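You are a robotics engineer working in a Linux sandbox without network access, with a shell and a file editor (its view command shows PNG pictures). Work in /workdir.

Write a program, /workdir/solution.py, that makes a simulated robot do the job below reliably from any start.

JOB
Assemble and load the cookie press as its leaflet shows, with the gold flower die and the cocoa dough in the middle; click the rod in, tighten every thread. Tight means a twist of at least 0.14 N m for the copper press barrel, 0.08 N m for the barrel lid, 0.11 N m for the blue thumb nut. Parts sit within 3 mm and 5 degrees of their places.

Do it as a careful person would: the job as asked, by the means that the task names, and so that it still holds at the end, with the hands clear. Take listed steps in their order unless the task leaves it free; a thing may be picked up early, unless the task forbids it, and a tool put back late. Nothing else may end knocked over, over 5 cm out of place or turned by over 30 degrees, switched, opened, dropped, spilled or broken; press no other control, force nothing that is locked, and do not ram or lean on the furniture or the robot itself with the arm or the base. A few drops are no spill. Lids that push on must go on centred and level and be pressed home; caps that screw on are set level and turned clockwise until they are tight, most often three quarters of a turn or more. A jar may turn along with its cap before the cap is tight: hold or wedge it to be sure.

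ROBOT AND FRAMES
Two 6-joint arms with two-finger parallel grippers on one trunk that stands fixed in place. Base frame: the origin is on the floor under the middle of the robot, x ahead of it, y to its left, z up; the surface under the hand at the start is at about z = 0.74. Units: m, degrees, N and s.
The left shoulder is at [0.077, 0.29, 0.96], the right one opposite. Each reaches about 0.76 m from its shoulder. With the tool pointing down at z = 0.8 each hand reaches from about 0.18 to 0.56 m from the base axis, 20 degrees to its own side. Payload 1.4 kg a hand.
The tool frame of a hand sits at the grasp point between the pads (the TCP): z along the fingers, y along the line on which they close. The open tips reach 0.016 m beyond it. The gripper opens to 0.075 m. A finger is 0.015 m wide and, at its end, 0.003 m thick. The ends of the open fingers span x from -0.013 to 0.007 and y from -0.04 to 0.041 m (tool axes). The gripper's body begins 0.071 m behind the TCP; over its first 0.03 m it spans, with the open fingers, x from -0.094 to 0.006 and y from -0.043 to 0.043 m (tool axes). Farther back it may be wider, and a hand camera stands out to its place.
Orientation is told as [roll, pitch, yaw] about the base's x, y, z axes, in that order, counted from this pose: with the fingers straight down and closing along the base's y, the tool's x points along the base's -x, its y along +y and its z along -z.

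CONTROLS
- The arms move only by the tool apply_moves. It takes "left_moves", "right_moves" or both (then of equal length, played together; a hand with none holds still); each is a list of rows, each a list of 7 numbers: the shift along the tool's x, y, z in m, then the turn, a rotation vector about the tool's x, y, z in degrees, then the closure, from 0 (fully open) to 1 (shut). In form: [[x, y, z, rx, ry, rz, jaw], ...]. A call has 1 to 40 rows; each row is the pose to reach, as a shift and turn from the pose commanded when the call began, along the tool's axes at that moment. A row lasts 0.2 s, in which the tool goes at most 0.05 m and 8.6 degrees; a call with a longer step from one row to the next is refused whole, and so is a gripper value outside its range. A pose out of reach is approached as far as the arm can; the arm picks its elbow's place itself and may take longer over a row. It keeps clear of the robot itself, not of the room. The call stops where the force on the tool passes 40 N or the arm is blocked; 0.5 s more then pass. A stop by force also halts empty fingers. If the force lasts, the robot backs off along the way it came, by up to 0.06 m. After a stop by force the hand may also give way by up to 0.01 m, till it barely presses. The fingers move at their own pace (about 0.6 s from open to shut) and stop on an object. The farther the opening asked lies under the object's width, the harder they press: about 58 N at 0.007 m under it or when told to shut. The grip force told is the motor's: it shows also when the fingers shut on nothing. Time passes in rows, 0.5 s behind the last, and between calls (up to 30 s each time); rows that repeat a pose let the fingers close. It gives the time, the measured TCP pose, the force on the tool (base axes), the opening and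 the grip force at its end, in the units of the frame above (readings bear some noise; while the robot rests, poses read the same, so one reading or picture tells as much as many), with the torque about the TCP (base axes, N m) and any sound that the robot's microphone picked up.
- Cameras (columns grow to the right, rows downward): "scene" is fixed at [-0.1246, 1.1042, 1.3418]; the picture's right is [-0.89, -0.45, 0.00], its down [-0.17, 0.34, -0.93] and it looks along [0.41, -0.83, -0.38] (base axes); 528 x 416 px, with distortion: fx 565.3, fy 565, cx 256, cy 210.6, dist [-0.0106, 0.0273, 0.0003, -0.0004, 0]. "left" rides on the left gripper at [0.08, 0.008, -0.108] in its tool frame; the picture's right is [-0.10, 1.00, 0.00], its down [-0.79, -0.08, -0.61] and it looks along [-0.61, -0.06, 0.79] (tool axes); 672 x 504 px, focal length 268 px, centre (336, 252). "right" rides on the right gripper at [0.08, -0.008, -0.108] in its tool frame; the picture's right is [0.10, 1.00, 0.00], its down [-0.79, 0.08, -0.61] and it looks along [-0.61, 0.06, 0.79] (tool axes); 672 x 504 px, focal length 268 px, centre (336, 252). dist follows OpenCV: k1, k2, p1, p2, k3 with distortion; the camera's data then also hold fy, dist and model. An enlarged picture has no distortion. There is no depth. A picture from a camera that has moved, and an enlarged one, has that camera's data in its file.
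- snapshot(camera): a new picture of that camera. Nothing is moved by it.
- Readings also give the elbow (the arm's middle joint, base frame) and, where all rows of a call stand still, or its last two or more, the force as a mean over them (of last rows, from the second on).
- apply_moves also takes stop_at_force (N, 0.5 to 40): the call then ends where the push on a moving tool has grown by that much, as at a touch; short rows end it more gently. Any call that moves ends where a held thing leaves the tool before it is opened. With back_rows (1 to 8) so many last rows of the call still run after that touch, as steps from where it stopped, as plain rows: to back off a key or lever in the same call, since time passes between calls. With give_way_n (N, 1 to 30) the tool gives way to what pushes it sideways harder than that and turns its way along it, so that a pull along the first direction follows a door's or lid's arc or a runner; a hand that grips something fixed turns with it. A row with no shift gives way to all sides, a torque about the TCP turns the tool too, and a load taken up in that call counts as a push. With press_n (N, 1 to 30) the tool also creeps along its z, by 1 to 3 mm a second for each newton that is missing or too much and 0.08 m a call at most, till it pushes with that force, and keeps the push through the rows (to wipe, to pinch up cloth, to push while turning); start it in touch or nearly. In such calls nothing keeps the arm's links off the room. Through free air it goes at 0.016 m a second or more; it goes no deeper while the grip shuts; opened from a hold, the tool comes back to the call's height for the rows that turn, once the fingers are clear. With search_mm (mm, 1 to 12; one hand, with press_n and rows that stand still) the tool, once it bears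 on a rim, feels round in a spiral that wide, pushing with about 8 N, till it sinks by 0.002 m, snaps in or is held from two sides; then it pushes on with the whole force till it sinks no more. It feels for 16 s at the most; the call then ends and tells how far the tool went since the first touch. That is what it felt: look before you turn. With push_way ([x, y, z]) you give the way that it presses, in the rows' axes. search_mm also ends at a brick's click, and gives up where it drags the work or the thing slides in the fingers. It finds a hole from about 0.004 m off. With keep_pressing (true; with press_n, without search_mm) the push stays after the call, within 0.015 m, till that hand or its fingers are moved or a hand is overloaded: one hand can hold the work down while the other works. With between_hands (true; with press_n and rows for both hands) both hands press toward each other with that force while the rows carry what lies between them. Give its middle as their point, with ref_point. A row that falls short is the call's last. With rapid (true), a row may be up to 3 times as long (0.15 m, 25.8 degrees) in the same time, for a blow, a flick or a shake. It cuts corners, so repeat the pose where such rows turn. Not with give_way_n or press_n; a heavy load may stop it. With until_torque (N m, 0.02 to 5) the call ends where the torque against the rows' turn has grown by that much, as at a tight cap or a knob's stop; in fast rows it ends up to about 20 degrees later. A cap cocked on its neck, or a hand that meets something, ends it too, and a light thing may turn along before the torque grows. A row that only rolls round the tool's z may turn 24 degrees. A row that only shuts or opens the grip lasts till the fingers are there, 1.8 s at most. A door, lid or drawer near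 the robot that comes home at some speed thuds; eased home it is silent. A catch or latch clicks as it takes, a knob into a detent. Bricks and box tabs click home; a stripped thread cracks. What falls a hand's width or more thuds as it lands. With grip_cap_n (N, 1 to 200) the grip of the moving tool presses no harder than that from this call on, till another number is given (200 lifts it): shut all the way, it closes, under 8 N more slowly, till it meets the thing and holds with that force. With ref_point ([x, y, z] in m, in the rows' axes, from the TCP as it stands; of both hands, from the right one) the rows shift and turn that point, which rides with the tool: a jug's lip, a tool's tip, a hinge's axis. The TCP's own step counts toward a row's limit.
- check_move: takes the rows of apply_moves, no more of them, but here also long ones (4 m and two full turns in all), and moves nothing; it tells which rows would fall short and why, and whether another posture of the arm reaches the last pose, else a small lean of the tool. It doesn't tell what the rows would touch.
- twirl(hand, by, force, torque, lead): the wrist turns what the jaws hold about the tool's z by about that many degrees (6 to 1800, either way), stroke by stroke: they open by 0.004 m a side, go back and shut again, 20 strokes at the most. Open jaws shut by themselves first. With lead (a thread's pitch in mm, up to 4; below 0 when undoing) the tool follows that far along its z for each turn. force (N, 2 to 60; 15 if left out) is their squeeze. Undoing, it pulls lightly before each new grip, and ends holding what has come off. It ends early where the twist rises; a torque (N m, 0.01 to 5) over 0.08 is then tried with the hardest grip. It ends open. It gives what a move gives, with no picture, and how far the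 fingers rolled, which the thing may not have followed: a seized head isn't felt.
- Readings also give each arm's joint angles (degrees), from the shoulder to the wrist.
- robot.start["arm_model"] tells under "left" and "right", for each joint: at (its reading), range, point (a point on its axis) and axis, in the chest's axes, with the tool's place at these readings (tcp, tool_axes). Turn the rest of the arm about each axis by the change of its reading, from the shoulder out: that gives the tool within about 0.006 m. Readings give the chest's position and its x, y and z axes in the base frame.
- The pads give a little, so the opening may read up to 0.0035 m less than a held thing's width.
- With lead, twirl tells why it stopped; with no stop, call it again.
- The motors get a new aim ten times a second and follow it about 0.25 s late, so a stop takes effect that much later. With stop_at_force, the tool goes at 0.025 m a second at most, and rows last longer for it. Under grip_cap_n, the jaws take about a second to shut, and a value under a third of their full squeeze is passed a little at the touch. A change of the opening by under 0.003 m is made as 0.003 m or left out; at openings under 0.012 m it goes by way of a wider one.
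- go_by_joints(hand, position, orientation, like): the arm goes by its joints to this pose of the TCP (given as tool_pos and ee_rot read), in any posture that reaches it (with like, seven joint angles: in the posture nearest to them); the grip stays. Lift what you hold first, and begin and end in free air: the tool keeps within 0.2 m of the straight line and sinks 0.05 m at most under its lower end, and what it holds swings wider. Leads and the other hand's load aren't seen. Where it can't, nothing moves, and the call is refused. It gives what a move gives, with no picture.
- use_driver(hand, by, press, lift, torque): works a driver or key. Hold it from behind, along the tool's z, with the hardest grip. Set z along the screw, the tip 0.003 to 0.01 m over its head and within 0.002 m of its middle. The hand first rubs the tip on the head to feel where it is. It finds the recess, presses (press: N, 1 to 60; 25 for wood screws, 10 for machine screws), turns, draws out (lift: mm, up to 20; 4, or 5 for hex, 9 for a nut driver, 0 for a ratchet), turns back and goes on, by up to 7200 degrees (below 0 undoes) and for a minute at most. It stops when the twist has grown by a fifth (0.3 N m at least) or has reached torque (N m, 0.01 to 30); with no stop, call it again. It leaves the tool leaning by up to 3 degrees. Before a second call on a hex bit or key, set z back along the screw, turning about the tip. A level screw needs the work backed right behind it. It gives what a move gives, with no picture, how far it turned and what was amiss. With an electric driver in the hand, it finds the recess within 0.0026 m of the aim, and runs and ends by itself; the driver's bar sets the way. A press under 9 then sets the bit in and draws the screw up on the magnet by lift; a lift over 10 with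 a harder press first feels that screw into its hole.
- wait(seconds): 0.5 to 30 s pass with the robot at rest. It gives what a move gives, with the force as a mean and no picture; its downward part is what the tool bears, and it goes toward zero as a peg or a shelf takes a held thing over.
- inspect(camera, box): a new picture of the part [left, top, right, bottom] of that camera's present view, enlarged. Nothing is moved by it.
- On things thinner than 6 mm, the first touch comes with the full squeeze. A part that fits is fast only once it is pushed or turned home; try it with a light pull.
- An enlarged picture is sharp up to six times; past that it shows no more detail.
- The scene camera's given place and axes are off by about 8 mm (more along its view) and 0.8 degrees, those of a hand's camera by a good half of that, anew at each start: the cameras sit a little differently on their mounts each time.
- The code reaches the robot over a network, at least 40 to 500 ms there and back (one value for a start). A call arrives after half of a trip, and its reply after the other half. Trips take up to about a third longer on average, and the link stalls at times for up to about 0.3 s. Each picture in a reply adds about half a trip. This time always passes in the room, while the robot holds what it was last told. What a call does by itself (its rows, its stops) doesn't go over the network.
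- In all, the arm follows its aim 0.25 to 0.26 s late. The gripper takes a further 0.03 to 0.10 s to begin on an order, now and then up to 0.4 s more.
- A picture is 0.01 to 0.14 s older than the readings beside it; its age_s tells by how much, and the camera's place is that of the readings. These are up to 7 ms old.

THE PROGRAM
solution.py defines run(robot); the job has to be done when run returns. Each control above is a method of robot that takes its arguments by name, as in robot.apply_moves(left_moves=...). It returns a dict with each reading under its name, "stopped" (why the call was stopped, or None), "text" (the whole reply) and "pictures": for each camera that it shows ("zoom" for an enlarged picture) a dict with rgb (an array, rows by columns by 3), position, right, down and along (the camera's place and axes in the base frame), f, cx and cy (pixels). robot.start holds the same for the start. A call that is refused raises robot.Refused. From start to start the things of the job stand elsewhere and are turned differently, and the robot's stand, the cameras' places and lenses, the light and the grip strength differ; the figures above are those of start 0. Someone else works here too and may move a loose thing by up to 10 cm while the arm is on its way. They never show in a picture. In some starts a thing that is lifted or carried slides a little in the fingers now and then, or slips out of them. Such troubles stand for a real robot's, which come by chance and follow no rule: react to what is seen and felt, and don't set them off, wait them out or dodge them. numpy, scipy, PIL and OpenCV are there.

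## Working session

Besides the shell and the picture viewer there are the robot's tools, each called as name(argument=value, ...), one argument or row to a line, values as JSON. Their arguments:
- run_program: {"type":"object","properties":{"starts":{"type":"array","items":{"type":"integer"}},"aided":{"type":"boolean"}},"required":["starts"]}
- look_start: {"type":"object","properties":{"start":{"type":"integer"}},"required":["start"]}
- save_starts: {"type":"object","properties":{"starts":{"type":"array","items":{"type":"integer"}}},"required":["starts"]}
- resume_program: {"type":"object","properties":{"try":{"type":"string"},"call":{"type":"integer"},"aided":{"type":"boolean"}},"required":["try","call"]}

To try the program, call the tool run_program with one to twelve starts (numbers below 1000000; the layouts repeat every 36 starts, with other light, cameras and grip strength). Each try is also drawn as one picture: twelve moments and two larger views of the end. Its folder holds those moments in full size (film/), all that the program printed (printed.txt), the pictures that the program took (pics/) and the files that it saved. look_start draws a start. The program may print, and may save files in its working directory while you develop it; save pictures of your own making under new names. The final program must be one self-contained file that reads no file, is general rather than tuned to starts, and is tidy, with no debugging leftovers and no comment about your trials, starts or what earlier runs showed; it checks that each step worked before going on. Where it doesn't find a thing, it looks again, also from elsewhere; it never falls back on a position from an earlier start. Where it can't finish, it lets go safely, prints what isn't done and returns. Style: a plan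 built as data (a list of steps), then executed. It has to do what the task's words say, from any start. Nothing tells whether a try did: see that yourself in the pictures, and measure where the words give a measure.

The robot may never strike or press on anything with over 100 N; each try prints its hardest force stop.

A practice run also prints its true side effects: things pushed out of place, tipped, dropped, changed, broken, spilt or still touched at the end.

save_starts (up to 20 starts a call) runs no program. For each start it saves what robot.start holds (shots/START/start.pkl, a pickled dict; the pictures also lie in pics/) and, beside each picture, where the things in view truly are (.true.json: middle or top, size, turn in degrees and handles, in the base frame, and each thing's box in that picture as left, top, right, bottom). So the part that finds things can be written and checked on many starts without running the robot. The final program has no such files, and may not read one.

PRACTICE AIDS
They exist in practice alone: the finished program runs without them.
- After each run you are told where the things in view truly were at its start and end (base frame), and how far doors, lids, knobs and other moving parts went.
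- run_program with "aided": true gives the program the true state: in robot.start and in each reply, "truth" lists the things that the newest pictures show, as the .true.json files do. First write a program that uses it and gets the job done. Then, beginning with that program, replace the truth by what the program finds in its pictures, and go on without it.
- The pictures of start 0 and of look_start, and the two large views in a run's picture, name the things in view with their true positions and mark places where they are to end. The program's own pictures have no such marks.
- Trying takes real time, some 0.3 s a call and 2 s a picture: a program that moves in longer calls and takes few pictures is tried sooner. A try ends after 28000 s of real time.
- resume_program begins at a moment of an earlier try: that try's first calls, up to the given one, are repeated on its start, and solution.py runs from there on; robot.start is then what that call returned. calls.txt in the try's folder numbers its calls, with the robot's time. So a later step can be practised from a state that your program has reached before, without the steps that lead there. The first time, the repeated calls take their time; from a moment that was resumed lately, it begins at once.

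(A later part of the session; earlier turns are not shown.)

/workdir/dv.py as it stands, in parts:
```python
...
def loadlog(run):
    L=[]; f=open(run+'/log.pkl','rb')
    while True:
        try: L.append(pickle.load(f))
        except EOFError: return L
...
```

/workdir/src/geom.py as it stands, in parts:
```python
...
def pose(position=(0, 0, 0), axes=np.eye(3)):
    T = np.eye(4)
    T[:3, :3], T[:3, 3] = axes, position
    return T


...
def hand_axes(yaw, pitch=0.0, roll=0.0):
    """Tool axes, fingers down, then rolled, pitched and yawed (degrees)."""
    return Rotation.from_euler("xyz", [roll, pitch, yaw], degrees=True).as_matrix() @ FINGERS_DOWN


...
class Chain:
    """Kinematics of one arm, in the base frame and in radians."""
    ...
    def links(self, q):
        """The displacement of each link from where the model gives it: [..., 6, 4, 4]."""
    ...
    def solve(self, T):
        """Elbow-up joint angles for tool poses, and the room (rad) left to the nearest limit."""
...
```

```bash
cd /workdir && cat src/edges.py src/shapes.py exp/dev.py dv.py
```

```text
class Picture:
    """One picture with its pinhole data. Points are given in the camera's frame."""

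    def __init__(self, data):
        self.rgb = np.asarray(data["rgb"])[..., :3]
        self.f, self.centre = data["f"], np.array([data["cx"], data["cy"]]) - 0.5
        self.size = np.array(self.rgb.shape[1::-1])
        self.zoom = self.f / 267.6
        self.smooth = cv2.GaussianBlur(self.rgb.astype(np.float32), (0, 0), 0.8)
        self.blocked = np.zeros(self.rgb.shape[:2], bool)
        gx, gy = (cv2.Sobel(self.smooth, cv2.CV_32F, dx, 1 - dx) / 8 for dx in (1, 0))
        xx, yy, xy = (np.einsum("ijk,ijk->ij", a, b) for a, b in ((gx, gx), (gy, gy), (gx, gy)))
        self.grain = max(math.sqrt(np.median(xx + yy)), 0.9)
        self.edge_ways = np.dstack([xx - yy, 2 * xy]) / (xx + yy + (3 * self.grain + 1.5) ** 2)[..., None]

    def project(self, points):
        return self.f * points[..., :2] / np.maximum(points[..., 2:], 1e-3) + self.centre

    def rays(self, pixels):
        flat = (np.asarray(pixels, float) - self.centre) / self.f
        return np.concatenate([flat, np.ones(flat.shape[:-1] + (1,))], -1)

    def shows(self, pixels, margin=3):
        inside = np.all((pixels >= margin) & (pixels < self.size - margin - 1), -1)
        at = np.clip(np.rint(pixels), 0, self.size - 1).astype(int)
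        return inside & ~self.blocked[at[..., 1], at[..., 0]]

    def sample(self, image, pixels):
        pixels = pixels.astype(np.float32)
        return cv2.remap(image, pixels[..., 0], pixels[..., 1], cv2.INTER_LINEAR, borderMode=cv2.BORDER_REPLICATE)

    def contrast(self, pixels, normals, reach):
        """Strength of the colour change along each normal, in half-pixel steps out to +-reach."""
        steps = np.arange(-2 * reach - 2, 2 * reach + 3) / 2
        colour = self.sample(self.smooth, pixels[:, None] + steps[None, :, None] * normals[:, None])
        return steps[2:-2], np.linalg.norm(colour[:, 4:] - colour[:, :-4], axis=-1) / 2


class Turned:
    """A solid of revolution about z. The section runs anticlockwise in (r, z), in mm.

    rings and walls name the corners and the sides of the section that show as edges."""

    def __init__(self, section, rings, walls):
        self.section = np.array(section, float) / 1000
        self.rings, self.walls = rings, walls
        self.radius, self.height = self.section.max(0)

    def outline(self, eye, spacing):
        points, tangents, groups = [], [], []
        for i in self.rings:
            r, z = self.section[i]
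            count = max(16, int(2 * math.pi * r / spacing))
            a = np.arange(count) * 2 * math.pi / count
            points.append(np.stack([r * np.cos(a), r * np.sin(a), np.full(count, z)], 1))
            tangents.append(np.stack([-np.sin(a), np.cos(a), np.zeros(count)], 1))
            groups.append(np.full(count, i))
        for i in self.walls:
            (r0, z0), (r1, z1) = self.section[i], self.section[i + 1]
            cosine = (r0 + (r1 - r0) / (z1 - z0) * (eye[2] - z0)) / max(np.hypot(eye[0], eye[1]), 1e-6)
            if abs(cosine) < 1:
                count = max(2, int(math.hypot(r1 - r0, z1 - z0) / spacing))
                for a in math.atan2(eye[1], eye[0]) + np.array([1, -1]) * math.acos(cosine):
                    p0, p1 = (np.array([r * math.cos(a), r * math.sin(a), z]) for r, z in ((r0, z0), (r1, z1)))
                    points.append(p0 + (np.arange(count)[:, None] + 0.5) / count * (p1 - p0))
                    tangents.append(np.tile(unit(p1 - p0), (count, 1)))
                    groups.append(np.full(count, 100 + i))
        return np.concatenate(points), np.concatenate(tangents), np.concatenate(groups)

    def hides(self, points, eye):
        """Which points the solid hides from the eye."""
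        way = unit(eye - points)
        far = np.linalg.norm(eye - points, axis=1)
        a0 = np.sum(way[:, :2] ** 2, 1)
        b0 = np.sum(way[:, :2] * points[:, :2], 1)
        c0 = np.sum(points[:, :2] ** 2, 1)
        hidden = np.zeros(len(points), bool)
        with np.errstate(all="ignore"):
            for (r0, z0), (r1, z1) in zip(self.section, np.roll(self.section, -1, 0)):
                if abs(z1 - z0) < 1e-6:
                    t = (z0 - points[:, 2]) / way[:, 2]
                    r = np.sqrt(a0 * t * t + 2 * b0 * t + c0)
                    hidden |= (t > 6e-4) & (t < far) & (r > min(r0, r1)) & (r < max(r0, r1))
                    continue
                slope = (r1 - r0) / (z1 - z0)
                r, dr = r0 + slope * (points[:, 2] - z0), slope * way[:, 2]
                a, b, c = a0 - dr * dr, b0 - r * dr, c0 - r * r
                root = np.sqrt(b * b - a * c)
                for t in ((-b - root) / a, (-b + root) / a):
                    z = points[:, 2] + t * way[:, 2]
                    hidden |= (t > 6e-4) & (t < far) & (z > min(z0, z1)) & (z < max(z0, z1))
        return hidden


class Block:
    """The convex hull of some corners, with the straight lines on it that show as edges, in mm."""

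    def __init__(self, corners, lines=()):
        self.corners = np.array(corners, float) / 1000
        self.faces = spatial.ConvexHull(self.corners).equations
        self.lines = np.array(lines, float).reshape(-1, 2, 3) / 1000
        self.radius = np.linalg.norm(self.corners[:, :2], axis=1).max()
        self.height = self.corners[:, 2].max()

    def outline(self, eye, spacing):
        points, tangents = [np.zeros((0, 3))], [np.zeros((0, 3))]
        for a, b in self.lines:
            count = max(1, int(np.linalg.norm(b - a) / spacing))
            points.append(a + (np.arange(count)[:, None] + 0.5) / count * (b - a))
            tangents.append(np.tile(unit(b - a), (count, 1)))
        points = np.concatenate(points)
        return points, np.concatenate(tangents), np.zeros(len(points), int)

    def hides(self, points, eye):
        with np.errstate(all="ignore"):
            rate = unit(eye - points) @ self.faces[:, :3].T
            t = -(points @ self.faces[:, :3].T + self.faces[:, 3]) / rate
        enter = np.where(rate < 0, t, 0).max(1)
        leave = np.where(rate > 0, t, np.inf).min(1)
        return (leave > np.maximum(enter, 0) + 6e-4) & (enter < np.linalg.norm(eye - points, axis=1))


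def prism(plan, bottom, top, marks=(), uprights=False):
    """An upright block over a convex plan; marks are further outlines on its top."""
    loops = [np.c_[loop, np.full(len(loop), z)] for loop, z in [(plan, bottom), (plan, top)] + [(m, top) for m in marks]]
    lines = [pair for loop in loops for pair in zip(loop, np.roll(loop, -1, 0))]
    return Block(np.vstack(loops[:2]), lines + (list(zip(loops[0], loops[1])) if uprights else []))


def visible_edges(picture, solids, covers=(), spacing=5.0):
    """Edge points of (shape, pose) pairs that the picture shows: (owner, point, tangent, group)."""
    found = []
    for k, (shape, T) in enumerate(solids):
        points, tangents, groups = shape.outline(inv(T)[:3, 3], spacing * max(T[2, 3], 0.03) / picture.f)
        seen = apply(T, points)
        keep = np.flatnonzero(picture.shows(picture.project(seen)) & (seen[:, 2] > 0.02))
        for other, place in list(solids) + list(covers):
            back = inv(place)
            keep = keep[~other.hides(apply(back, seen[keep]), back[:3, 3])]
        found.append((np.full(len(keep), k), points[keep], tangents[keep], groups[keep]))
    return [np.concatenate(column) for column in zip(*found)]


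def edge_pixels(picture, poses, owner, points, tangents):
    """Where edge points fall in the picture, and their normals there."""
    T = np.asarray(poses)[owner]
    seen = np.einsum("nij,nj->ni", T[:, :3, :3], points) + T[:, :3, 3]
    pixels = picture.project(seen)
    along = picture.project(seen + 1e-4 * np.einsum("nij,nj->ni", T[:, :3, :3], tangents)) - pixels
    return pixels, unit(np.stack([along[:, 1], -along[:, 0] + 1e-12], 1))


def nearest_edges(picture, pixels, normals, reach):
    """Offset of the likeliest edge along each normal, and how sure it is (0 to 1)."""
    steps, strength = picture.contrast(pixels, normals, reach + 1)
    left, middle, right = strength[:, :-2], strength[:, 1:-1], strength[:, 2:]
    peak = (middle >= left) & (middle > right)
    merit = np.where(peak, middle / (middle + 12) * np.exp(-0.5 * (steps[1:-1] / (0.7 * reach)) ** 2), 0)
    best = merit.argmax(1)
    rows = np.arange(len(best))
    l, m, r = left[rows, best], middle[rows, best], right[rows, best]
    offset = steps[1:-1][best] + 0.25 * (l - r) / np.minimum(l - 2 * m + r, -1e-6)
    sure = np.clip((m - 1.6 * picture.grain) / (2 * picture.grain + 3), 0, 1) * (merit[rows, best] > 0)
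    offset = np.where(sure > 0, offset, 0)
    return offset, sure * picture.shows(pixels + offset[:, None] * normals)


class Fit:
    """A pose found in a picture. support is the share of the expected edges that are there."""

    def __init__(self, T, support, seen, doubt):
        self.T, self.support, self.seen, self.doubt = T, support, seen, doubt
        self.merit = support - 0.006 * doubt


def likely_shifts(picture, solids, covers, frame, spread, count):
    """Shifts (in the frame's axes) at which the outline of the solids matches the picture best."""
    poses = [T for _, T in solids]
    owner, points, tangents, _ = visible_edges(picture, solids, covers, 3.0)
    if len(owner) < 12:
        return []
    few = np.linspace(0, len(owner) - 1, min(len(owner), 140)).astype(int)
    owner, points, tangents = owner[few], points[few], tangents[few]
    pixels, normals = edge_pixels(picture, poses, owner, points, tangents)
    ways = np.stack([normals[:, 0] ** 2 - normals[:, 1] ** 2, 2 * normals[:, 0] * normals[:, 1]], 1)
    seen = np.einsum("nij,nj->ni", np.array(poses)[owner, :3, :3], points) + np.array(poses)[owner, :3, 3]
    motion = np.stack([picture.project(seen + 1e-4 * axis * s) - pixels for axis, s in zip(frame[:3, :3].T, spread)], -1) / 1e-4
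    rates, axes = np.linalg.eigh(np.einsum("nik,nil->kl", motion, motion) / len(motion))
    rates = np.sqrt(np.maximum(rates, 1e-9))
    step = max(1.5, 3 * rates.max() / 16)
    grid = [np.linspace(-3, 3, 2 * n + 1) if n else np.zeros(1) for n in np.rint(3 * rates / step).astype(int)]
    tries = np.stack(np.meshgrid(*grid, indexing="ij"), -1).reshape(-1, 3)
    tries = tries[np.sum(tries ** 2, 1) <= 9.5]
    shifts = tries @ axes.T * spread
    field = cv2.GaussianBlur(picture.edge_ways, (0, 0), 0.55 * step) * max(1.0, step / 3)
    at = picture.project(seen + (shifts @ frame[:3, :3].T)[:, None])
    score = np.einsum("tnk,nk->t", picture.sample(field, at), ways) / len(ways) - 0.005 * np.sum(tries ** 2, 1)
    best = []
    while len(best) < count and score.max() > -1:
        k = score.argmax()
        best.append((shifts[k], step))
        score[np.linalg.norm((tries - tries[k]) * rates, axis=1) < 2.5 * step] = -2
    return best


def locate(picture, body, guess, frame, spread, covers=(), count=3):
    """Fit a rigid body, a list of (shape, pose), to the picture's edges.

    guess is its likely pose; spread gives how far it may be off along and about the axes of frame."""
    spread = np.asarray(spread, float)

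    def placed(x):
        T = frame @ pose(x[:3], rot(x[3:])) @ inv(frame) @ guess
        return T, [(shape, T @ at) for shape, at in body]

    fits = []
    for shift, step in likely_shifts(picture, placed(np.zeros(6))[1], covers, frame, spread[:3], count):
        x = np.r_[shift, np.zeros(3)]
        reaches = [int(r) for r in np.rint(np.geomspace(max(2 * step, 2 + picture.zoom), 2, 7))] + [2, 2]
        for k, reach in enumerate(reaches):
            T, solids = placed(x)
            poses = [at for _, at in solids]
            if k in (0, 4):
                owner, points, tangents, _ = visible_edges(picture, solids, covers, 3.0)
            if len(owner) < 12:
                break
            pixels, normals = edge_pixels(picture, poses, owner, points, tangents)
            offset, sure = nearest_edges(picture, pixels, normals, reach)
            weight = sure / (1 + (offset / (0.3 * reach)) ** 2)
            seen = np.einsum("nij,nj->ni", np.array(poses)[owner, :3, :3], points) + np.array(poses)[owner, :3, 3]
            pull = np.c_[normals, -np.sum(normals * seen[:, :2], 1) / seen[:, 2]] * picture.f / seen[:, 2:]
            J = np.hstack([pull @ frame[:3, :3], np.cross(seen - apply(frame, x[:3]), pull) @ frame[:3, :3]])
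            noise = (0.2 * reach) ** 2 + (6e-5 * picture.f / seen[:, 2].mean()) ** 2
            weight = weight / noise * min(0.5, 60 / len(weight))
            H = J.T @ (weight[:, None] * J) + np.diag(spread ** -2)
            x = x + np.linalg.solve(H, J.T @ (weight * offset) - x / spread ** 2)
        else:
            near = 0.7 + 0.15 * picture.zoom
            support = np.mean(sure * np.exp(-0.5 * (offset / near) ** 2))
            fits.append(Fit(placed(x)[0], support, 3.0 * len(owner) * seen[:, 2].mean() / picture.f, np.sum((x / spread) ** 2)))
    return max(fits, key=lambda fit: fit.merit, default=None)


def bar_plan(length, width):
    a = np.radians(np.linspace(-90, 90, 9))
    end = np.stack([(length - width) / 2 + width / 2 * np.cos(a), width / 2 * np.sin(a)], 1)
    return np.vstack([end, -end])


def square(side):
    return np.array([(1, 1), (-1, 1), (-1, -1), (1, -1)]) * side / 2


FOOT = Turned([(39, 0), (40, 0), (40, 3), (28.5, 15.6), (28.5, 32), (27.5, 33), (25.7, 33), (24.5, 31.5), (24.5, 17),
               (20, 17), (20, 13), (25, 13)], [1, 2, 5, 6, 9, 10], [2, 3])
DIE = Turned([(0, 0), (22.5, 0), (23.5, 1), (23.5, 6.8), (20.3, 6.8), (20.3, 1.9), (0, 1.9)], [2, 3, 4, 5], [2])
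DOUGH = Turned([(0, 0), (18, 0), (19.5, 1.6), (19.5, 25.2), (18.3, 28.6), (10, 29.7), (0, 30)], [2, 3, 4], [2])
PISTON = Turned([(0, 0), (19.5, 0), (20.5, 1.4), (20.5, 10), (19.5, 11), (9, 11), (9, 26), (6.35, 26), (5.3, 25), (5.3, 11),
                 (0, 11)], [2, 3, 4, 6, 7, 8], [2, 5])
LID = Turned([(25, 0), (28.2, 0), (28.2, 14), (26.9, 15.4), (10, 15.4), (10, 22.4), (6.5, 22.4), (5.6, 21.4), (5.6, 12),
              (25, 12)], [1, 3, 4, 5, 6, 7], [1, 4])
NUT = Turned([(0, 0), (12.7, 0), (12.7, 12.6), (11, 15.4), (6, 16.7), (0, 17)], [1, 2, 3], [1])

import pickle, time, atexit
np.set_printoptions(precision=4, suppress=True, linewidth=200)
class Logged:
    def __init__(self, robot):
        self._r = robot; self.Refused = robot.Refused; self.start = robot.start
        self._f = open('log.pkl', 'wb'); self.n = 0
        self._put('start', {}, robot.start)
    def _put(self, name, kw, r):
        r = dict(r); r['pictures'] = {k: {a: b for a, b in v.items() if a != 'rgb'} for k, v in (r.get('pictures') or {}).items()}
        pickle.dump((self.n, name, kw, r), self._f); self._f.flush()
    def note(self, tag, data):
        pickle.dump((self.n, 'note', tag, data), self._f); self._f.flush()
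    def __getattr__(self, name):
        f = getattr(self._r, name)
        def call(**kw):
            r = f(**kw); self.n += 1; self._put(name, kw, r); return r
        return call
def tool_of(r, h):
    return pose(r[h + '_tool_pos'], hand_axes(*r[h + '_ee_rot'][::-1]))
def chains(robot):
    d = robot.start
    chest = pose(d['chest position'], np.array(d['chest axes']).T)
    return {h: Chain(d['arm_model'][h], chest) for h in ('left', 'right')}
def goto(robot, h, T):
    return robot.go_by_joints(hand=h, position=T[:3, 3].tolist(), orientation=rpy(T[:3, :3]).tolist())
def zoom_at(robot, h, pic, P, size):
    v = np.array(P) - pic['position']; z = v @ pic['along']
    u = pic['cx'] + pic['f'] * (v @ pic['right']) / z; w = pic['cy'] + pic['f'] * (v @ pic['down']) / z
    s = max(42, pic['f'] * size / z / 2)
    u = np.clip(u, s * 4 / 3, 672 - s * 4 / 3); w = np.clip(w, s, 504 - s)
    return robot.inspect(camera=h, box=[int(u - s * 4 / 3), int(w - s), int(u + s * 4 / 3), int(w + s)])
import sys,json,pickle,glob,os
exec(open('/workdir/src/geom.py').read()); exec(open('/workdir/src/edges.py').read())
from PIL import Image
np.set_printoptions(precision=3,suppress=True,linewidth=200)
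def loadpic(f):
    d=json.load(open(f[:-4]+'.json')); d['rgb']=np.array(Image.open(f).convert('RGB'))
    p=Picture(d); u,_,v=np.linalg.svd(np.array([d['right'],d['down'],d['along']]).T); p.T=pose(d['position'],u@v); p.name=f
    return p
def loadlog(run):
    L=[]; f=open(run+'/log.pkl','rb')
    while True:
        try: L.append(pickle.load(f))
        except EOFError: return L
def draw(pic,solids,covers=(),img=None,scale=1,col=(255,0,255)):
    if img is None: img=cv2.resize(pic.rgb,None,fx=scale,fy=scale,interpolation=cv2.INTER_CUBIC)
    o,P,t,g=visible_edges(pic,solids,covers,spacing=4/scale)
    if len(o):
        px,n=edge_pixels(pic,[T for _,T in solids],o,P,t)
        for x,y in (px+0.5)*scale-0.5: cv2.circle(img,(int(x*16),int(y*16)),10,col,-1,cv2.LINE_AA,4)
    return img
def savemont(imgs,out,cols=3):
    h=max(i.shape[0] for i in imgs); w=max(i.shape[1] for i in imgs); rows=(len(imgs)+cols-1)//cols
    M=np.zeros((h*rows,w*cols,3),np.uint8)
    for k,i in enumerate(imgs): M[(k//cols)*h:(k//cols)*h+i.shape[0],(k%cols)*w:(k%cols)*w+i.shape[1]]=i
    Image.fromarray(M).save(out)
```

```bash
cd /workdir && cat fing.py fing2.py errm.py camfit.py lay.py; cat exp/e5.py; python3 lay.py | head -50
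```

```text
from dv import *
def mount0(h):
    s=1 if h=='left' else -1
    along=unit([-0.6095,-0.06*s,0.7905]); right=unit([-0.098*s,0.9952,0]); right=unit(right-along*(along@right))
    return pose([0.0798,0.008*s,-0.1077],np.array([right,np.cross(along,right),along]).T)
def pts(V,w):
    V=V/1000; P=[];T=[]
    for s in (-1,1):
        U=V*[1,s,1]+[0,s*w/2,0]
        for a,b,n in ((0,1,8),(1,2,14),(2,3,24),(4,5,16),(5,6,24),(7,4,1),(0,8,0)):
            if n: P.append(U[a]+np.linspace(0.12,0.88,n)[:,None]*(U[b]-U[a])); T.append(np.tile(unit(U[b]-U[a]),(n,1)))
    return np.vstack(P),np.vstack(T)
if __name__=='__main__':
    Z=sorted(glob.glob('runs/009_start0/pics/*zoom.png')); W=[.0751,.0529,.03,.0081]; pics=[loadpic(z) for z in Z]
    # hand-read corners (left finger,right finger) per view
    obs={0:[[(123,169),(561,131)],[(186,164),(495,137)],[(251,158),(427,143)],[(315,153),(362,149)]],
         1:[[(139,218),(557,186)],[(198,213),(494,193)],[(261,212),(428,200)],[None,None]],
         4:[[(107,169),(578,130)],[(170,163),(511,136)],[(236,158),(443,141)],[(300,153),(378,148)]],
         5:[[(33,263),(655,212)],[(107,258),(577,222)],[(184,253),(499,232)],[(259,245),(419,237)]]}
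    M=mount0('left')
    def f(x):
        C=inv(M@pose(x[:3]/1000,rot(x[3:6]/100))); r=[x[4:6]*0,x[3:6]*0.3]
        for i,k in enumerate(obs):
            for p,w,o in zip(pics,W,obs[k]):
                for s,u in zip((-1,1),o):
                    if u: r.append(p.project(apply(C,x[6+3*i:9+3*i]/1000*[1,s,1]+[0,s*w/2,0]))-u)
        r.append((x[6:9:2]-[6.5,16])*10); r.append([(x[11]-16)*3])
        return np.concatenate(r)
    s=optimize.least_squares(f,np.r_[np.zeros(6),7,0,16,-6,0,16,7,3,16,7,7,-12.]); print(s.x,np.abs(s.fun).mean())
    C=M@pose(s.x[:3]/1000,rot(s.x[3:6]/100))
    def onplane(p,u,ax,val):
        r=C[:3,:3]@p.rays(u); return (C[:3,3]+r*(val-C[ax,3])/r[ax])*1000
    for u in ((139,218),(141,320),(137,500),(5,385)): print(onplane(pics[0],u,1,-W[0]/2))
    for u in ((557,186),(569,293),(602,500),(668,305)): print(onplane(pics[0],u,1,W[0]/2))
    for u in ((58,500),(259,245)): print(onplane(pics[3],u,0,0.0065))
    for u in ((590,425),(419,237)): print(onplane(pics[3],u,0,0.0065))
    pickle.dump(C,open('v/C.pkl','wb'))
from dv import *
from fing import mount0
class Lines(Block):
    def hides(self,p,e): return np.zeros(len(p),bool)
def fingers(V,w):
    out=[]
    for s in (-1,1):
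        U=V*[1,s,1]+[0,s*w*500,0]
        L=[(U[a]+.1*(U[b]-U[a]),U[a]+.9*(U[b]-U[a])) for a,b in ((0,1),(1,2),(2,3),(4,5),(5,6))]+[(U[7]-[0,s*.4,0],U[7]+[0,s*.4,0])]
        out.append((Lines(U,L),np.eye(4)))
    return out
V=np.array([(6.5,0,16),(-4.2,0,16),(-16.8,0,2.2),(-34.5,0,-25),(6.7,2.8,15.3),(6.6,7.6,-10.7),(6.5,24,-48),(6.6,1.7,16.3)])
data=[(loadpic(z),w,'left') for z,w in zip(sorted(glob.glob('runs/009_start0/pics/*zoom.png'))[:3],[.0751,.0529,.03])]
for s in range(36):
    d=pickle.load(open(f'shots/{s}/start.pkl','rb'))
    for h in ('left','right'):
        p=Picture(d['pictures'][h]); data.append((p,d[h+'_width'],h))
import time
for it in range(3):
    t=time.time(); Ts=[]
    for p,w,h in data:
        G=inv(mount0(h)); f=locate(p,fingers(V,w),G,pose(axes=G[:3,:3]),[.005]*3+[.008]*3); Ts.append(f)
    E=np.array([np.r_[(inv(f.T)[:3,3]-mount0(h)[:3,3])*1000,np.degrees(rotvec(inv(f.T)[:3,:3]@mount0(h)[:3,:3].T)),f.support] for f,(p,w,h) in zip(Ts,data)])
    print('t',time.time()-t,'mean',E[3:].mean(0),'\n sd',E[3:].std(0),'min sup',np.sort(E[:,6])[:5]); print(E[:4])
    # refine vertices, poses marginalised
    H=np.eye(24)/0.7**2; b=np.zeros(24)
    for f,(p,w,h) in zip(Ts,data):
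        get=lambda V:np.vstack([np.vstack([l[0]+np.linspace(0,1,n)[:,None]*(l[1]-l[0]) for l,n in zip(s.lines,(5,8,14,10,14,2))]) for s,_ in fingers(V,w)])
        P=get(V); tn=np.vstack([np.vstack([np.tile(unit(l[1]-l[0]),(n,1)) for l,n in zip(s.lines,(5,8,14,10,14,2))]) for s,_ in fingers(V,w)])
        px,n=edge_pixels(p,[f.T],np.zeros(len(P),int),P,tn); off,su=nearest_edges(p,px,n,3); wt=su/(1+(off/0.7)**2)/0.25
        J=np.stack([((p.project(apply(f.T,get(V+e.reshape(8,3))))-px)*n).sum(1)/1e-3 for e in np.eye(24)*1e-3],1)
        K=np.stack([((p.project(apply(pose(e[:3],rot(e[3:]))@f.T,P))-px)*n).sum(1)/1e-6 for e in np.eye(6)*1e-6],1)
        D=inv(f.T); D=inv(mount0(h))@D; D=inv(D); x=np.r_[D[:3,3],rotvec(D[:3,:3])]; S=np.diag(np.array([.004]*3+[.008]*3)**-2)
        A=K.T@(wt[:,None]*K)+S; B=J.T@(wt[:,None]*K); g=K.T@(wt*off)-S@x
        H+=J.T@(wt[:,None]*J)-B@np.linalg.solve(A,B.T); b+=J.T@(wt*off)-B@np.linalg.solve(A,g)
    for k in (1,4,7,10): H[k,k]+=1e4
    V=V+np.linalg.solve(H,b).reshape(8,3); print(np.round(V,2).tolist())
o=np.argsort(E[:,6])[:2]
savemont([draw(data[k][0],[(s,Ts[k].T) for s,_ in fingers(V,data[k][1])]) for k in [0,*o]],'v/a.png')
from dv import *
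def tool_of(r, h): return pose(r[h + '_tool_pos'], hand_axes(*r[h + '_ee_rot'][::-1]))
for run in sys.argv[1:]:
    L=loadlog(run); d=L[0][3]; chest=pose(d['chest position'],np.array(d['chest axes']).T)
    D=pickle.load(open(run+'/cams.pkl','rb'))
    for h in ('left','right'):
        c=Chain(d['arm_model'][h],chest); E=[e for e in D if e[0]==h and e[5]>0.38 and e[7]>=5]
        M=np.mean([inv(tool_of(e[1],h))@e[3] for e in E],0); u,_,v=np.linalg.svd(M[:3,:3]); M[:3,:3]=u@v
        q=np.array([c.solve(e[3]@inv(M))[0] for e in E]); C=np.array([e[4] for e in E])
        qc=np.array([c.solve(pose(e[2]['position'],hand_axes(*e[2]['orientation'][::-1])))[0] for e in E])
        print(run,h,len(E),'mount',M[:3,3],M[:3,:3].T.ravel())
        print(' cmd-read rms',np.degrees((qc-q).std(0)),'mean',np.degrees((qc-q).mean(0)),'max',np.degrees(np.abs(qc-q).max(0)))
        Lk=c.links(q)
        # gravity torque proxies
        def tau(q):
            Lk=c.links(q); pts=[(1,(c.points[1]+c.points[2])/2,1.4),(2,(c.points[2]+c.points[3])/2,1.0),(3,(c.points[3]+c.wrist)/2,.45),(4,c.wrist,.4),(5,apply(c.tool,[-0.035,0,-0.1]),.9)]
            out=np.zeros(q.shape)
            for j in range(6):
                ax=Lk[:,j,:3,:3]@c.axes[j]; p=Lk[:,j,:3,:3]@c.points[j]+Lk[:,j,:3,3]
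                for k,P,m in pts:
                    if k>=j: out[:,j]+=(np.cross(Lk[:,k,:3,:3]@P+Lk[:,k,:3,3]-p,[0,0,-9.81*m])*ax).sum(1)
            return out
        t=tau(q); sg=np.sign(qc-q)
        def model(x,mode):
            dq=x[:6]+0*q
            if mode>=1: dq=dq+x[12:18]*t
            if mode>=2: dq=dq+x[18:24]*np.tanh(t/0.03)*[0,0,0,1,1,1]+x[24:30]*sg
            if mode>=3: dq=dq+x[30:36]*(q-q.mean(0))
            return c.forward(q+dq)@M@pose(x[6:9],rot(x[9:12]))
        def res(x,mode):
            P=model(x,mode); dR=Rotation.from_matrix(C[:,:3,:3]@P[:,:3,:3].transpose(0,2,1)).as_rotvec()
            a=np.array([0,0,0.25,1]); return ((C@a)-(P@a))[:,:3],dR
        for mode in range(4):
            f=lambda x:np.r_[res(x,mode)[0].ravel()/0.001,res(x,mode)[1].ravel()/0.004,x/0.05]
            x=optimize.least_squares(f,np.zeros(36),loss='soft_l1').x; a,b=res(x,mode)
            print(' mode',mode,'pos rms mm',a.std(0)*1000,'rot',np.degrees(b.std(0)),'\n    dq',np.degrees(x[:6]),'mount',x[6:9]*1000,np.degrees(x[9:12]))
            if mode>=1: print('    ',np.degrees(x[12:12+6*[0,1,3,4][mode]]))
        x=optimize.least_squares(lambda x:np.r_[res(x,1)[0].ravel()/0.001,res(x,1)[1].ravel()/0.004,x/0.05],np.zeros(36),loss='soft_l1').x
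        qt=c.solve(C@inv(M@pose(x[6:9],rot(x[9:12]))))[0]
        pickle.dump((q,qt,t,qc),open(f'{run}/q_{h}.pkl','wb'))
from dv import *
exec(open('src/shapes.py').read())
W=[(FOOT,pose([0.433,0.132,0.74])),(LID,pose([0.543,0.08,0.74])),(PISTON,pose([0.25,0.153,0.74])),(NUT,pose([0.255,0.093,0.74])),
(DIE,pose([0.393,0.33,0.76])),(DIE,pose([0.313,0.327,0.76])),(DIE,pose([0.473,0.334,0.76])),(DOUGH,pose([0.402,-0.089,0.7437])),(DOUGH,pose([0.342,-0.051,0.7437])),(DOUGH,pose([0.34,-0.122,0.7437]))]
def block(p,h):
    m=np.zeros((504,672),np.uint8); P=np.array([(250,185),(285,185),(290,350),(395,350),(390,185),(425,185),(600,330),(600,504),(110,504),(110,330)])
    if h=='right': P[:,0]=672-P[:,0]
    cv2.fillPoly(m,[P],1); p.blocked=m>0
def camfit(p):
    gx=cv2.Sobel(p.smooth,cv2.CV_32F,1,0)/8; gy=cv2.Sobel(p.smooth,cv2.CV_32F,0,1)/8
    k=(gx**2+gy**2).sum(-1); c2=((gx**2-gy**2).sum(-1))/(k+36); s2=(2*(gx*gy).sum(-1))/(k+36)
    c2=cv2.GaussianBlur(c2,(0,0),1); s2=cv2.GaussianBlur(s2,(0,0),1)
    C=p.T; obs=[]; rng=40; Cp=np.pad(c2,rng+2);S=np.pad(s2,rng+2)
    for sh,T in W:
        T2=inv(C)@T; o,P,t,g=visible_edges(p,[(sh,T2)],spacing=2)
        if len(o)<40: continue
        px,n=edge_pixels(p,[T2],o,P,t); acc=0
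        for (x,y),(a,b) in zip(np.rint(px).astype(int),n): acc=acc+Cp[y+2:y+2*rng+3,x+2:x+2*rng+3]*(a*a-b*b)+S[y+2:y+2*rng+3,x+2:x+2*rng+3]*(2*a*b)
        j,i=np.unravel_index(acc.argmax(),acc.shape); c=apply(T,[0,0,sh.height/2]); obs.append((c,p.project(apply(inv(C),c))+[i-rng,j-rng]))
    if len(obs)<4: return None
    X=np.array([o[0] for o in obs]); U=np.array([o[1] for o in obs])
    f=lambda x:np.r_[(p.project(apply(inv(C@pose(x[:3],rot(x[3:]))),X))-U).ravel(),x[:3]/0.01]
    x=np.zeros(6)
    for fs in (10,2): x=optimize.least_squares(f,x,loss='cauchy',f_scale=fs,x_scale=0.01).x
    C=C@pose(x[:3],rot(x[3:]))
    for reach in (4,3,2,2,2,2):
        sol=[(sh,inv(C)@T) for sh,T in W]; o,P,t,g=visible_edges(p,sol,spacing=2); Ts=np.array([T for _,T in sol])
        px,n=edge_pixels(p,Ts,o,P,t); off,w=nearest_edges(p,px,n,reach); w=w/(1+(off/(0.25*reach))**2)
        J=np.stack([((edge_pixels(p,inv(pose(e[:3],rot(e[3:])))@Ts,o,P,t)[0]-px)*n).sum(1)/1e-6 for e in np.eye(6)*1e-6],1)
        H=J.T@(w[:,None]*J); d=np.linalg.solve(H,J.T@(w*off)); C=C@pose(d[:3],rot(d[3:]))
    return C,w.mean(),np.sqrt(np.diag(np.linalg.inv(H))),len(np.unique(o))
if __name__=='__main__':
  for run in sys.argv[1:]:
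    L=loadlog(run); out=[]
    snaps=[(L[i-1][3],L[i][2]['camera'],L[i-2][2]) for i in range(len(L)) if L[i][1]=='snapshot']
    files=[f for f in sorted(glob.glob(run+'/pics/*.png')) if '000_' not in f and 'zoom' not in f]
    for (r,h,cmd),f in zip(snaps,files):
        p=loadpic(f); block(p,h); res=camfit(p)
        if res is None: continue
        out.append((h,r,cmd,p.T)+res)
    pickle.dump(out,open(run+'/cams.pkl','wb'))
    for h,r,cmd,T,C,w,sd,n in out[::6]: print(h,(C[:3,3]-T[:3,3])*1000,np.degrees(rotvec(C[:3,:3]@T[:3,:3].T)),'%.2f'%w,n,sd[:3]*1000)
import json,pickle,glob,numpy as np
for s in range(36):
    T={}
    for c in ['scene','left','right']:
        for t in json.load(open(f'shots/{s}/pics/000_{c}.true.json'))['things']:
            T[(t['name'],tuple(t['centre']))]=t
    d=pickle.load(open(f'shots/{s}/start.pkl','rb'))
    sh={'cookie press foot':'foot','flower die':'die','cocoa dough round':'coc','press piston':'pis','press handle':'han','copper press barrel':'bar','piston rod':'rod','barrel lid':'lid','blue thumb nut':'nut','dough plate':'pla'}
    o=f'{s:2d} '
    for n,a in sh.items():
        for (m,c),t in T.items():
            if m==n:
                o+=f"{a} {c[0]*100:.0f},{c[1]*100:.0f}"
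                if a in('han','bar','rod'): o+=f"/{t['yaw']:.0f}"
                if a in('foot','bar'): o+=f" z{t['foot_top_z'][0]:.3f} t{t['tilt']}"
                o+='|'
    print(o, len(T))
    if s<4: print({k[0]:t['size'] for k,t in T.items()})
def run(robot):
    robot = Logged(robot); C = chains(robot)
    goto(robot, 'right', pose([0.25, -0.42, 0.96], hand_axes(0)))
    S=robot.start['pictures']['scene']; P=np.array([0.33,0.45,0.88]); 
    w=unit(P+[0,0,0.08]-S['position']); down=unit(-UP-w*(w@-UP))
    robot.apply_moves(left_moves=[[0,0,0,0,0,0,0.0]]*3)
    for k,y in enumerate([-w,w,np.cross(down,w),-np.cross(down,w)]):
        T=pose(P,np.array([np.cross(y,down),y,down]).T); print(k,np.degrees(C['left'].solve(T)[0]))
        try: goto(robot,'left',T)
        except robot.Refused as e: print(e); continue
        r=robot.wait(seconds=0.5); M=tool_of(r,'left'); robot.note('T',M)
        for c,size in (([-0.02,0,-0.12],0.34),([-0.02,0,-0.04],0.14)):
            v=apply(M,c)-S['position']; z=v@S['along']; u=S['cx']+S['f']*(v@S['right'])/z; x=S['cy']+S['f']*(v@S['down'])/z; s=S['f']*size/z/2
            robot.inspect(camera='scene',box=[int(u-s*1.27),int(x-s),int(u+s*1.27),int(x+s)])
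 0 foot 43,13 z0.740 t0|die 39,33|coc 34,-5|pis 25,15|han 32,8/58|bar 52,20/-90 z0.737 t88|rod 51,-3/-83|lid 54,8|nut 26,9|pla 36,-9| 16
{'cookie press foot': [0.08, 0.08, 0.033], 'flower die': [0.047, 0.047, 0.007], 'honey dough round': [0.039, 0.039, 0.03], 'cocoa dough round': [0.039, 0.039, 0.03], 'press piston': [0.041, 0.041, 0.026], 'press handle': [0.088, 0.02, 0.012], 'copper press barrel': [0.053, 0.053, 0.112], 'piston rod': [0.01, 0.01, 0.094], 'barrel lid': [0.057, 0.057, 0.022], 'blue thumb nut': [0.026, 0.026, 0.017], 'dough plate': [0.166, 0.166, 0.011], 'star die': [0.047, 0.047, 0.007], 'rod holder': [0.056, 0.056, 0.032], 'die holder': [0.06, 0.236, 0.02], 'ribbon die': [0.047, 0.047, 0.007]}
 1 foot 67,7 z0.740 t0|die 44,26|coc 43,-10|pis 50,13|han 47,3/-175|bar 65,23/-56 z0.737 t88|rod 60,-5/-67|lid 46,35|nut 43,10|pla 44,-14| 16
{'cookie press foot': [0.08, 0.08, 0.033], 'flower die': [0.047, 0.047, 0.007], 'honey dough round': [0.039, 0.039, 0.03], 'cocoa dough round': [0.039, 0.039, 0.03], 'press piston': [0.041, 0.041, 0.026], 'press handle': [0.088, 0.02, 0.012], 'copper press barrel': [0.053, 0.053, 0.112], 'piston rod': [0.01, 0.01, 0.094], 'barrel lid': [0.057, 0.057, 0.022], 'blue thumb nut': [0.026, 0.026, 0.017], 'dough plate': [0.166, 0.166, 0.011], 'star die': [0.047, 0.047, 0.007], 'die holder': [0.06, 0.236, 0.02], 'rod holder': [0.056, 0.056, 0.032], 'sugar bee': [0.023, 0.014, 0.034]}
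 2 foot 44,7 z0.740 t0|die 48,31|coc 40,-7|pis 69,27|han 70,-9/159|bar 49,42/141 z0.737 t88|rod 62,4/-93|lid 58,23|nut 35,3|pla 43,-11| 16
{'cookie press foot': [0.08, 0.08, 0.033], 'flower die': [0.047, 0.047, 0.007], 'honey dough round': [0.039, 0.039, 0.03], 'cocoa dough round': [0.039, 0.039, 0.03], 'press piston': [0.041, 0.041, 0.026], 'press handle': [0.088, 0.02, 0.012], 'copper press barrel': [0.053, 0.053, 0.112], 'piston rod': [0.01, 0.01, 0.094], 'barrel lid': [0.057, 0.057, 0.022], 'blue thumb nut': [0.026, 0.026, 0.017], 'dough plate': [0.166, 0.166, 0.011], 'star die': [0.047, 0.047, 0.007], 'die holder': [0.06, 0.236, 0.02], 'sugar bee': [0.023, 0.014, 0.034], 'ribbon die': [0.047, 0.047, 0.007]}
 3 foot 47,14 z0.740 t0|die 48,32|coc 44,-5|pis 42,42|han 68,2/65|bar 60,19/-47 z0.737 t88|rod 59,-4/-88|lid 37,24|nut 48,4|pla 46,-9| 16
{'cookie press foot': [0.08, 0.08, 0.033], 'flower die': [0.047, 0.047, 0.007], 'honey dough round': [0.039, 0.039, 0.03], 'cocoa dough round': [0.039, 0.039, 0.03], 'press piston': [0.041, 0.041, 0.026], 'press handle': [0.088, 0.02, 0.012], 'copper press barrel': [0.053, 0.053, 0.112], 'piston rod': [0.01, 0.01, 0.094], 'barrel lid': [0.057, 0.057, 0.022], 'blue thumb nut': [0.026, 0.026, 0.017], 'star die': [0.047, 0.047, 0.007], 'dough plate': [0.166, 0.166, 0.011], 'die holder': [0.06, 0.236, 0.02], 'sugar bee': [0.023, 0.014, 0.034], 'ribbon die': [0.047, 0.047, 0.007]}
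 4 foot 40,7 z0.740 t0|die 40,37|coc 31,-6|pis 52,9|han 60,-11/-19|bar 53,21/46 z0.737 t88|rod 56,-2/-83|lid 31,20|nut 42,18|pla 33,-10| 16
 5 foot 57,-14 z0.740 t0|die 42,18|coc 31,-15|pis 39,4|han 59,-2/-66|bar 44,32/8 z0.737 t88|rod 46,-4/-87|lid 23,2|nut 21,-20|pla 34,-18| 16
 6 foot 44,5 z0.740 t0|die 45,28|coc 39,-8|pis 47,38|han 64,-17/-93|bar 61,5/-64 z0.737 t88|rod 57,-5/-88|lid 55,18|nut 41,20|pla 41,-12| 16
 7 foot 46,2 z0.740 t0|die 44,27|coc 34,-11|pis 55,38|han 56,-20/-33|bar 45,19/21 z0.737 t88|rod 57,-7/-72|lid 33,1|nut 34,10|pla 36,-14| 16
 8 foot 47,13 z0.740 t0|die 46,27|coc 40,-0|pis 35,17|han 58,11/-42|bar 66,34/-100 z0.737 t88|rod 57,2/-85|lid 38,38|nut 57,-15|pla 42,-4| 16
 9 foot 37,17 z0.740 t0|die 46,36|coc 35,-5|pis 63,11|han 56,-13/37|bar 58,21/150 z0.737 t88|rod 59,-3/-69|lid 54,8|nut 30,26|pla 38,-8| 16
10 foot 57,16 z0.740 t0|die 49,31|coc 37,-0|pis 32,17|han 54,-10/147|bar 29,33/-100 z0.737 t88|rod 56,-1/-95|lid 41,15|nut 27,3|pla 39,-4| 16
11 foot 30,15 z0.740 t0|die 49,29|coc 36,-6|pis 40,21|han 57,-20/160|bar 59,0/-46 z0.737 t88|rod 53,-11/-80|lid 57,13|nut 44,6|pla 38,-10| 16
12 foot 45,10 z0.740 t0|die 47,33|coc 38,-5|pis 48,21|han 35,6/-128|bar 66,31/62 z0.737 t88|rod 56,3/-78|lid 52,42|nut 63,9|pla 40,-8| 16
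13 foot 42,4 z0.740 t0|die 38,26|coc 28,-7|pis 49,9|han 55,-13/-114|bar 57,9/-48 z0.732 t89|rod 54,-2/-111|lid 34,13|nut 30,2|pla 31,-10| 16
14 foot 29,3 z0.740 t0|die 41,23|coc 30,-16|pis 24,19|han 50,-18/154|bar 40,2/82 z0.737 t88|rod 54,-8/-63|lid 50,11|nut 33,-5|pla 32,-20| 16
15 foot 52,0 z0.740 t0|die 33,26|coc 30,-12|pis 29,9|han 52,-19/15|bar 42,38/7 z0.737 t88|rod 49,-11/-71|lid 46,12|nut 30,2|pla 31,-15| 16
16 foot 46,16 z0.740 t0|die 41,45|coc 37,4|pis 51,29|han 59,25/81|bar 59,41/81 z0.737 t88|rod 60,11/-105|lid 36,28|nut 26,10|pla 40,-0| 16
17 foot 55,10 z0.740 t0|die 49,31|coc 34,-1|pis 39,21|han 71,-13/-27|bar 51,20/173 z0.737 t88|rod 53,-3/-83|lid 29,23|nut 42,10|pla 37,-4| 16
18 foot 55,3 z0.740 t0|die 58,24|coc 44,-10|pis 56,13|han 66,12/78|bar 53,36/45 z0.737 t88|rod 64,-8/-107|lid 44,4|nut 40,19|pla 46,-14| 15
19 foot 43,1 z0.740 t0|die 48,32|coc 39,-12|pis 47,16|han 57,-16/-132|bar 57,17/1 z0.737 t88|rod 56,-6/-95|lid 34,15|nut 52,4|pla 41,-16| 16
20 foot 44,10 z0.740 t0|die 38,32|coc 32,-3|pis 47,43|han 56,-12/167|bar 53,23/-39 z0.737 t88|rod 50,-5/-95|lid 29,12|nut 21,3|pla 34,-7| 16
21 foot 55,7 z0.740 t0|die 43,31|coc 43,-10|pis 33,0|han 60,-8/91|bar 44,19/6 z0.733 t89|rod 66,3/-52|lid 36,10|nut 38,21|pla 45,-14| 16
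22 foot 41,19 z0.740 t0|die 42,34|coc 29,-6|pis 26,25|han 54,-10/-1|bar 54,18/103 z0.737 t88|rod 40,6/-77|lid 26,16|nut 29,6|pla 32,-10| 16
23 foot 34,26 z0.740 t0|die 48,46|coc 34,3|pis 50,19|han 63,-1/79|bar 49,30/-115 z0.737 t88|rod 50,5/-87|lid 62,10|nut 40,15|pla 36,-0| 16
24 foot 51,26 z0.740 t0|die 52,36|coc 40,7|pis 61,20|han 62,4/0|bar 44,50/132 z0.737 t88|rod 55,10/-95|lid 31,23|nut 28,5|pla 42,3| 16
25 foot 48,7 z0.740 t0|die 52,36|coc 39,-6|pis 35,10|han 59,-9/63|bar 59,23/62 z0.737 t88|rod 59,3/-90|lid 37,22|nut 47,19|pla 41,-10| 16
26 foot 42,12 z0.740 t0|die 48,41|coc 43,-1|pis 53,20|han 63,-8/-138|bar 63,16/155 z0.737 t88|rod 62,5/-55|lid 64,27|nut 45,21| 16
27 foot 41,14 z0.740 t0|die 34,36|coc 30,-2|pis 38,24|han 56,0/64|bar 53,12/-46 z0.737 t88|rod 47,-1/-76|lid 26,8|nut 31,15|pla 32,-6| 16
28 foot 55,8 z0.740 t0|die 38,33|coc 31,-7|pis 31,40|han 39,18/30|bar 55,22/-6 z0.737 t88|rod 46,-8/-104|lid 43,7|nut 28,13|pla 33,-10| 16
29 foot 43,13 z0.740 t0|die 36,34|coc 29,-3|pis 23,24|han 55,16/56|bar 57,26/16 z0.737 t88|rod 49,-6/-119|lid 33,21|nut 50,-13|pla 31,-7| 16
30 foot 30,13 z0.740 t0|die 44,36|coc 29,-4|pis 41,10|han 47,-10/-173|bar 55,25/58 z0.737 t88|rod 49,5/-76|lid 27,24|nut 39,18|pla 31,-8| 16
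31 foot 50,26 z0.740 t0|die 47,43|coc 41,4|pis 65,38|han 62,-0/15|bar 64,28/16 z0.737 t88|rod 64,11/-111|lid 33,29|nut 42,14|pla 43,1| 16
32 foot 48,19 z0.740 t0|die 40,40|coc 40,1|pis 30,11|han 59,13/25|bar 54,30/-6 z0.737 t88|rod 56,3/-73|lid 37,13|nut 34,26|pla 41,-2| 16
33 foot 35,9 z0.740 t0|die 45,29|coc 32,-4|pis 40,41|han 54,-12/-63|bar 49,13/76 z0.737 t88|rod 48,1/-88|lid 27,20|nut 28,33|pla 34,-8| 16
34 foot 53,11 z0.740 t0|die 51,37|coc 46,-4|pis 37,23|han 56,-20/-177|bar 68,14/27 z0.737 t88|rod 67,-2/-61|lid 65,26|nut 50,28|pla 48,-8| 16
35 foot 54,5 z0.740 t0|die 36,30|coc 28,-5|pis 56,29|han 43,-9/90|bar 55,20/-172 z0.737 t88|rod 41,8/-88|lid 29,17|nut 30,10|pla 31,-8| 16
```

View /workdir/start0/pics/000_scene.png

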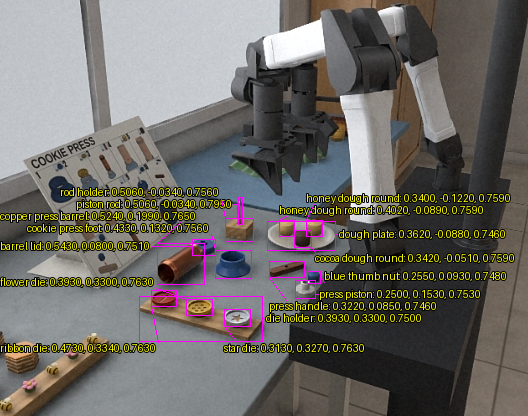

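```bash
cd /workdir && cat > t6.py <<'E'
from dv import *
def tool_of(r, h): return pose(r[h + '_tool_pos'], hand_axes(*r[h + '_ee_rot'][::-1]))
for run in ('runs/005_start0','runs/005_start36'):
    L=loadlog(run); d=L[0][3]; chest=pose(d['chest position'],np.array(d['chest axes']).T)
    if run.endswith('t0'): print([ (l[1],list(l[2].items()) if l[1]!='note' else '') for l in L[1:6]]); print({k:v for k,v in L[3][3].items() if k!='pictures'})
    for h in ('left','right'):
        c=Chain(d['arm_model'][h],chest); X=[];Y=[];Q=[]
        for i in range(1,len(L)-1):
            if L[i][1]=='go_by_joints' and L[i][2]['hand']==h and L[i+1][1]!='note':
                r=L[i+1][3]; T=tool_of(r,h); q=c.solve(T)[0]; qc=c.solve(pose(L[i][2]['position'],hand_axes(*L[i][2]['orientation'][::-1])))[0]
                Lk=c.links(q); ax=np.einsum('jab,jb->ja',Lk[:,:3,:3],c.axes); p=np.einsum('jab,jb->ja',Lk[:,:3,:3],c.points)+Lk[:,:3,3]
                F=np.array(r.get(h+'_mean force',r[h+'_ft_force'])); M=np.array(r[h+'_torque'])
                tau=(ax*(np.cross(T[:3,3]-p,F)+M)).sum(1); X.append(qc-q); Y.append(tau); Q.append(q)
        X=np.array(X);Y=np.array(Y)
        print(run,h,len(X))
        for j in range(6):
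            k=np.polyfit(Y[:,j],X[:,j],1); print(j,'kp %.1f off %.2f deg  sd %.2f resid %.2f deg'%(1/k[0],np.degrees(k[1]),np.degrees(X[:,j].std()),np.degrees((X[:,j]-np.polyval(k,Y[:,j])).std())))
E
python3 t6.py
```

```text
[('go_by_joints', [('hand', 'right'), ('position', [0.25, -0.42, 0.96]), ('orientation', [0.0, 0.0, 0.0])]), ('go_by_joints', [('hand', 'left'), ('position', [0.38243292912477306, 0.21537148137136172, 0.9203194829291645]), ('orientation', [-3.8754805421148317, -18.297915137641755, -10.230464314256665])]), ('wait', [('seconds', 0.5)]), ('snapshot', [('camera', 'left')]), ('go_by_joints', [('hand', 'left'), ('position', [0.3098982191660507, 0.11143570530400868, 0.9359335882885403]), ('orientation', [14.105313539226284, 7.066408456968739, -96.28309258702733])])]
{'stopped': None, 'text': 't: 3.7\nleft_tool_pos: [0.3844, 0.2155, 0.9196]\nleft_ee_rot: [-3.6, -17.9, -9.7]\nleft_ft_force: [1.8, -0.5, 0.6]\nleft_mean force: [2.45, -0.84, 0.49]\nleft_torque: [0.0, 0.02, 0.01]\nleft_width: 0.0751\nleft_grasp_force: 0.1\nleft_joint angles: [13.0, 8.2, 0.0, 109.3, 44.4, 87.4, 3.1]\nleft_elbow: [0.116, 0.287, 1.2209]\nright_tool_pos: [0.2509, -0.4207, 0.9598]\nright_ee_rot: [0.0, 0.5, -0.1]\nright_ft_force: [0.9, -0.4, 1.1]\nright_mean force: [1.98, -0.69, 0.58]\nright_torque: [0.01, 0.02, -0.02]\nright_width: 0.0751\nright_grasp_force: 0.1\nright_joint angles: [-27.1, -1.1, 0.0, 110.5, 71.1, 90.2, -27.0]\nright_elbow: [0.0729, -0.307, 1.2241]\nchest position: [-0.0, -0.0002, 0.9601]\nchest axes: [[1.0, 0.0, 0.0], [0.0, 1.0, 0.0], [0.0, 0.0, 1.0]]', 't': 3.7, 'left_tool_pos': [0.3844, 0.2155, 0.9196], 'left_ee_rot': [-3.6, -17.9, -9.7], 'left_ft_force': [1.8, -0.5, 0.6], 'left_mean force': [2.45, -0.84, 0.49], 'left_torque': [0.0, 0.02, 0.01], 'left_width': 0.0751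, 'left_grasp_force': 0.1, 'left_joint angles': [13.0, 8.2, 0.0, 109.3, 44.4, 87.4, 3.1], 'left_elbow': [0.116, 0.287, 1.2209], 'right_tool_pos': [0.2509, -0.4207, 0.9598], 'right_ee_rot': [0.0, 0.5, -0.1], 'right_ft_force': [0.9, -0.4, 1.1], 'right_mean force': [1.98, -0.69, 0.58], 'right_torque': [0.01, 0.02, -0.02], 'right_width': 0.0751, 'right_grasp_force': 0.1, 'right_joint angles': [-27.1, -1.1, 0.0, 110.5, 71.1, 90.2, -27.0], 'right_elbow': [0.0729, -0.307, 1.2241], 'chest position': [-0.0, -0.0002, 0.9601], 'chest axes': [[1.0, 0.0, 0.0], [0.0, 1.0, 0.0], [0.0, 0.0, 1.0]]}
runs/005_start0 left 37
0 kp -129.3 off -0.02 deg  sd 0.20 resid 0.18 deg
1 kp 28.1 off -0.15 deg  sd 0.70 resid 0.39 deg
2 kp -82.5 off -0.00 deg  sd 0.61 resid 0.17 deg
3 kp 138.6 off -0.05 deg  sd 0.38 resid 0.29 deg
4 kp -32.2 off 0.01 deg  sd 0.45 resid 0.44 deg
5 kp -1128.2 off -0.05 deg  sd 0.40 resid 0.40 deg
runs/005_start0 right 37
0 kp -210.7 off -0.04 deg  sd 0.17 resid 0.15 deg
1 kp 51.7 off -0.27 deg  sd 0.83 resid 0.58 deg
2 kp -123.8 off 0.01 deg  sd 0.71 resid 0.52 deg
3 kp 165.8 off -0.10 deg  sd 0.53 resid 0.43 deg
4 kp -240.1 off 0.02 deg  sd 0.41 resid 0.41 deg
5 kp 298.8 off -0.03 deg  sd 0.28 resid 0.28 deg
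runs/005_start36 left 37
0 kp -113.6 off -0.02 deg  sd 0.20 resid 0.18 deg
1 kp 26.6 off -0.22 deg  sd 0.69 resid 0.38 deg
2 kp -84.1 off 0.05 deg  sd 0.58 resid 0.18 deg
3 kp 150.8 off -0.08 deg  sd 0.36 resid 0.29 deg
4 kp -57.0 off -0.04 deg  sd 0.46 resid 0.45 deg
5 kp 49.1 off -0.10 deg  sd 0.41 resid 0.40 deg
runs/005_start36 right 37
0 kp -182.8 off -0.02 deg  sd 0.17 resid 0.16 deg
1 kp 42.2 off -0.32 deg  sd 0.83 resid 0.48 deg
2 kp -93.3 off 0.10 deg  sd 0.71 resid 0.35 deg
3 kp 114.7 off -0.09 deg  sd 0.57 resid 0.37 deg
4 kp -49.2 off 0.03 deg  sd 0.37 resid 0.36 deg
5 kp 388.9 off -0.00 deg  sd 0.30 resid 0.30 deg
```

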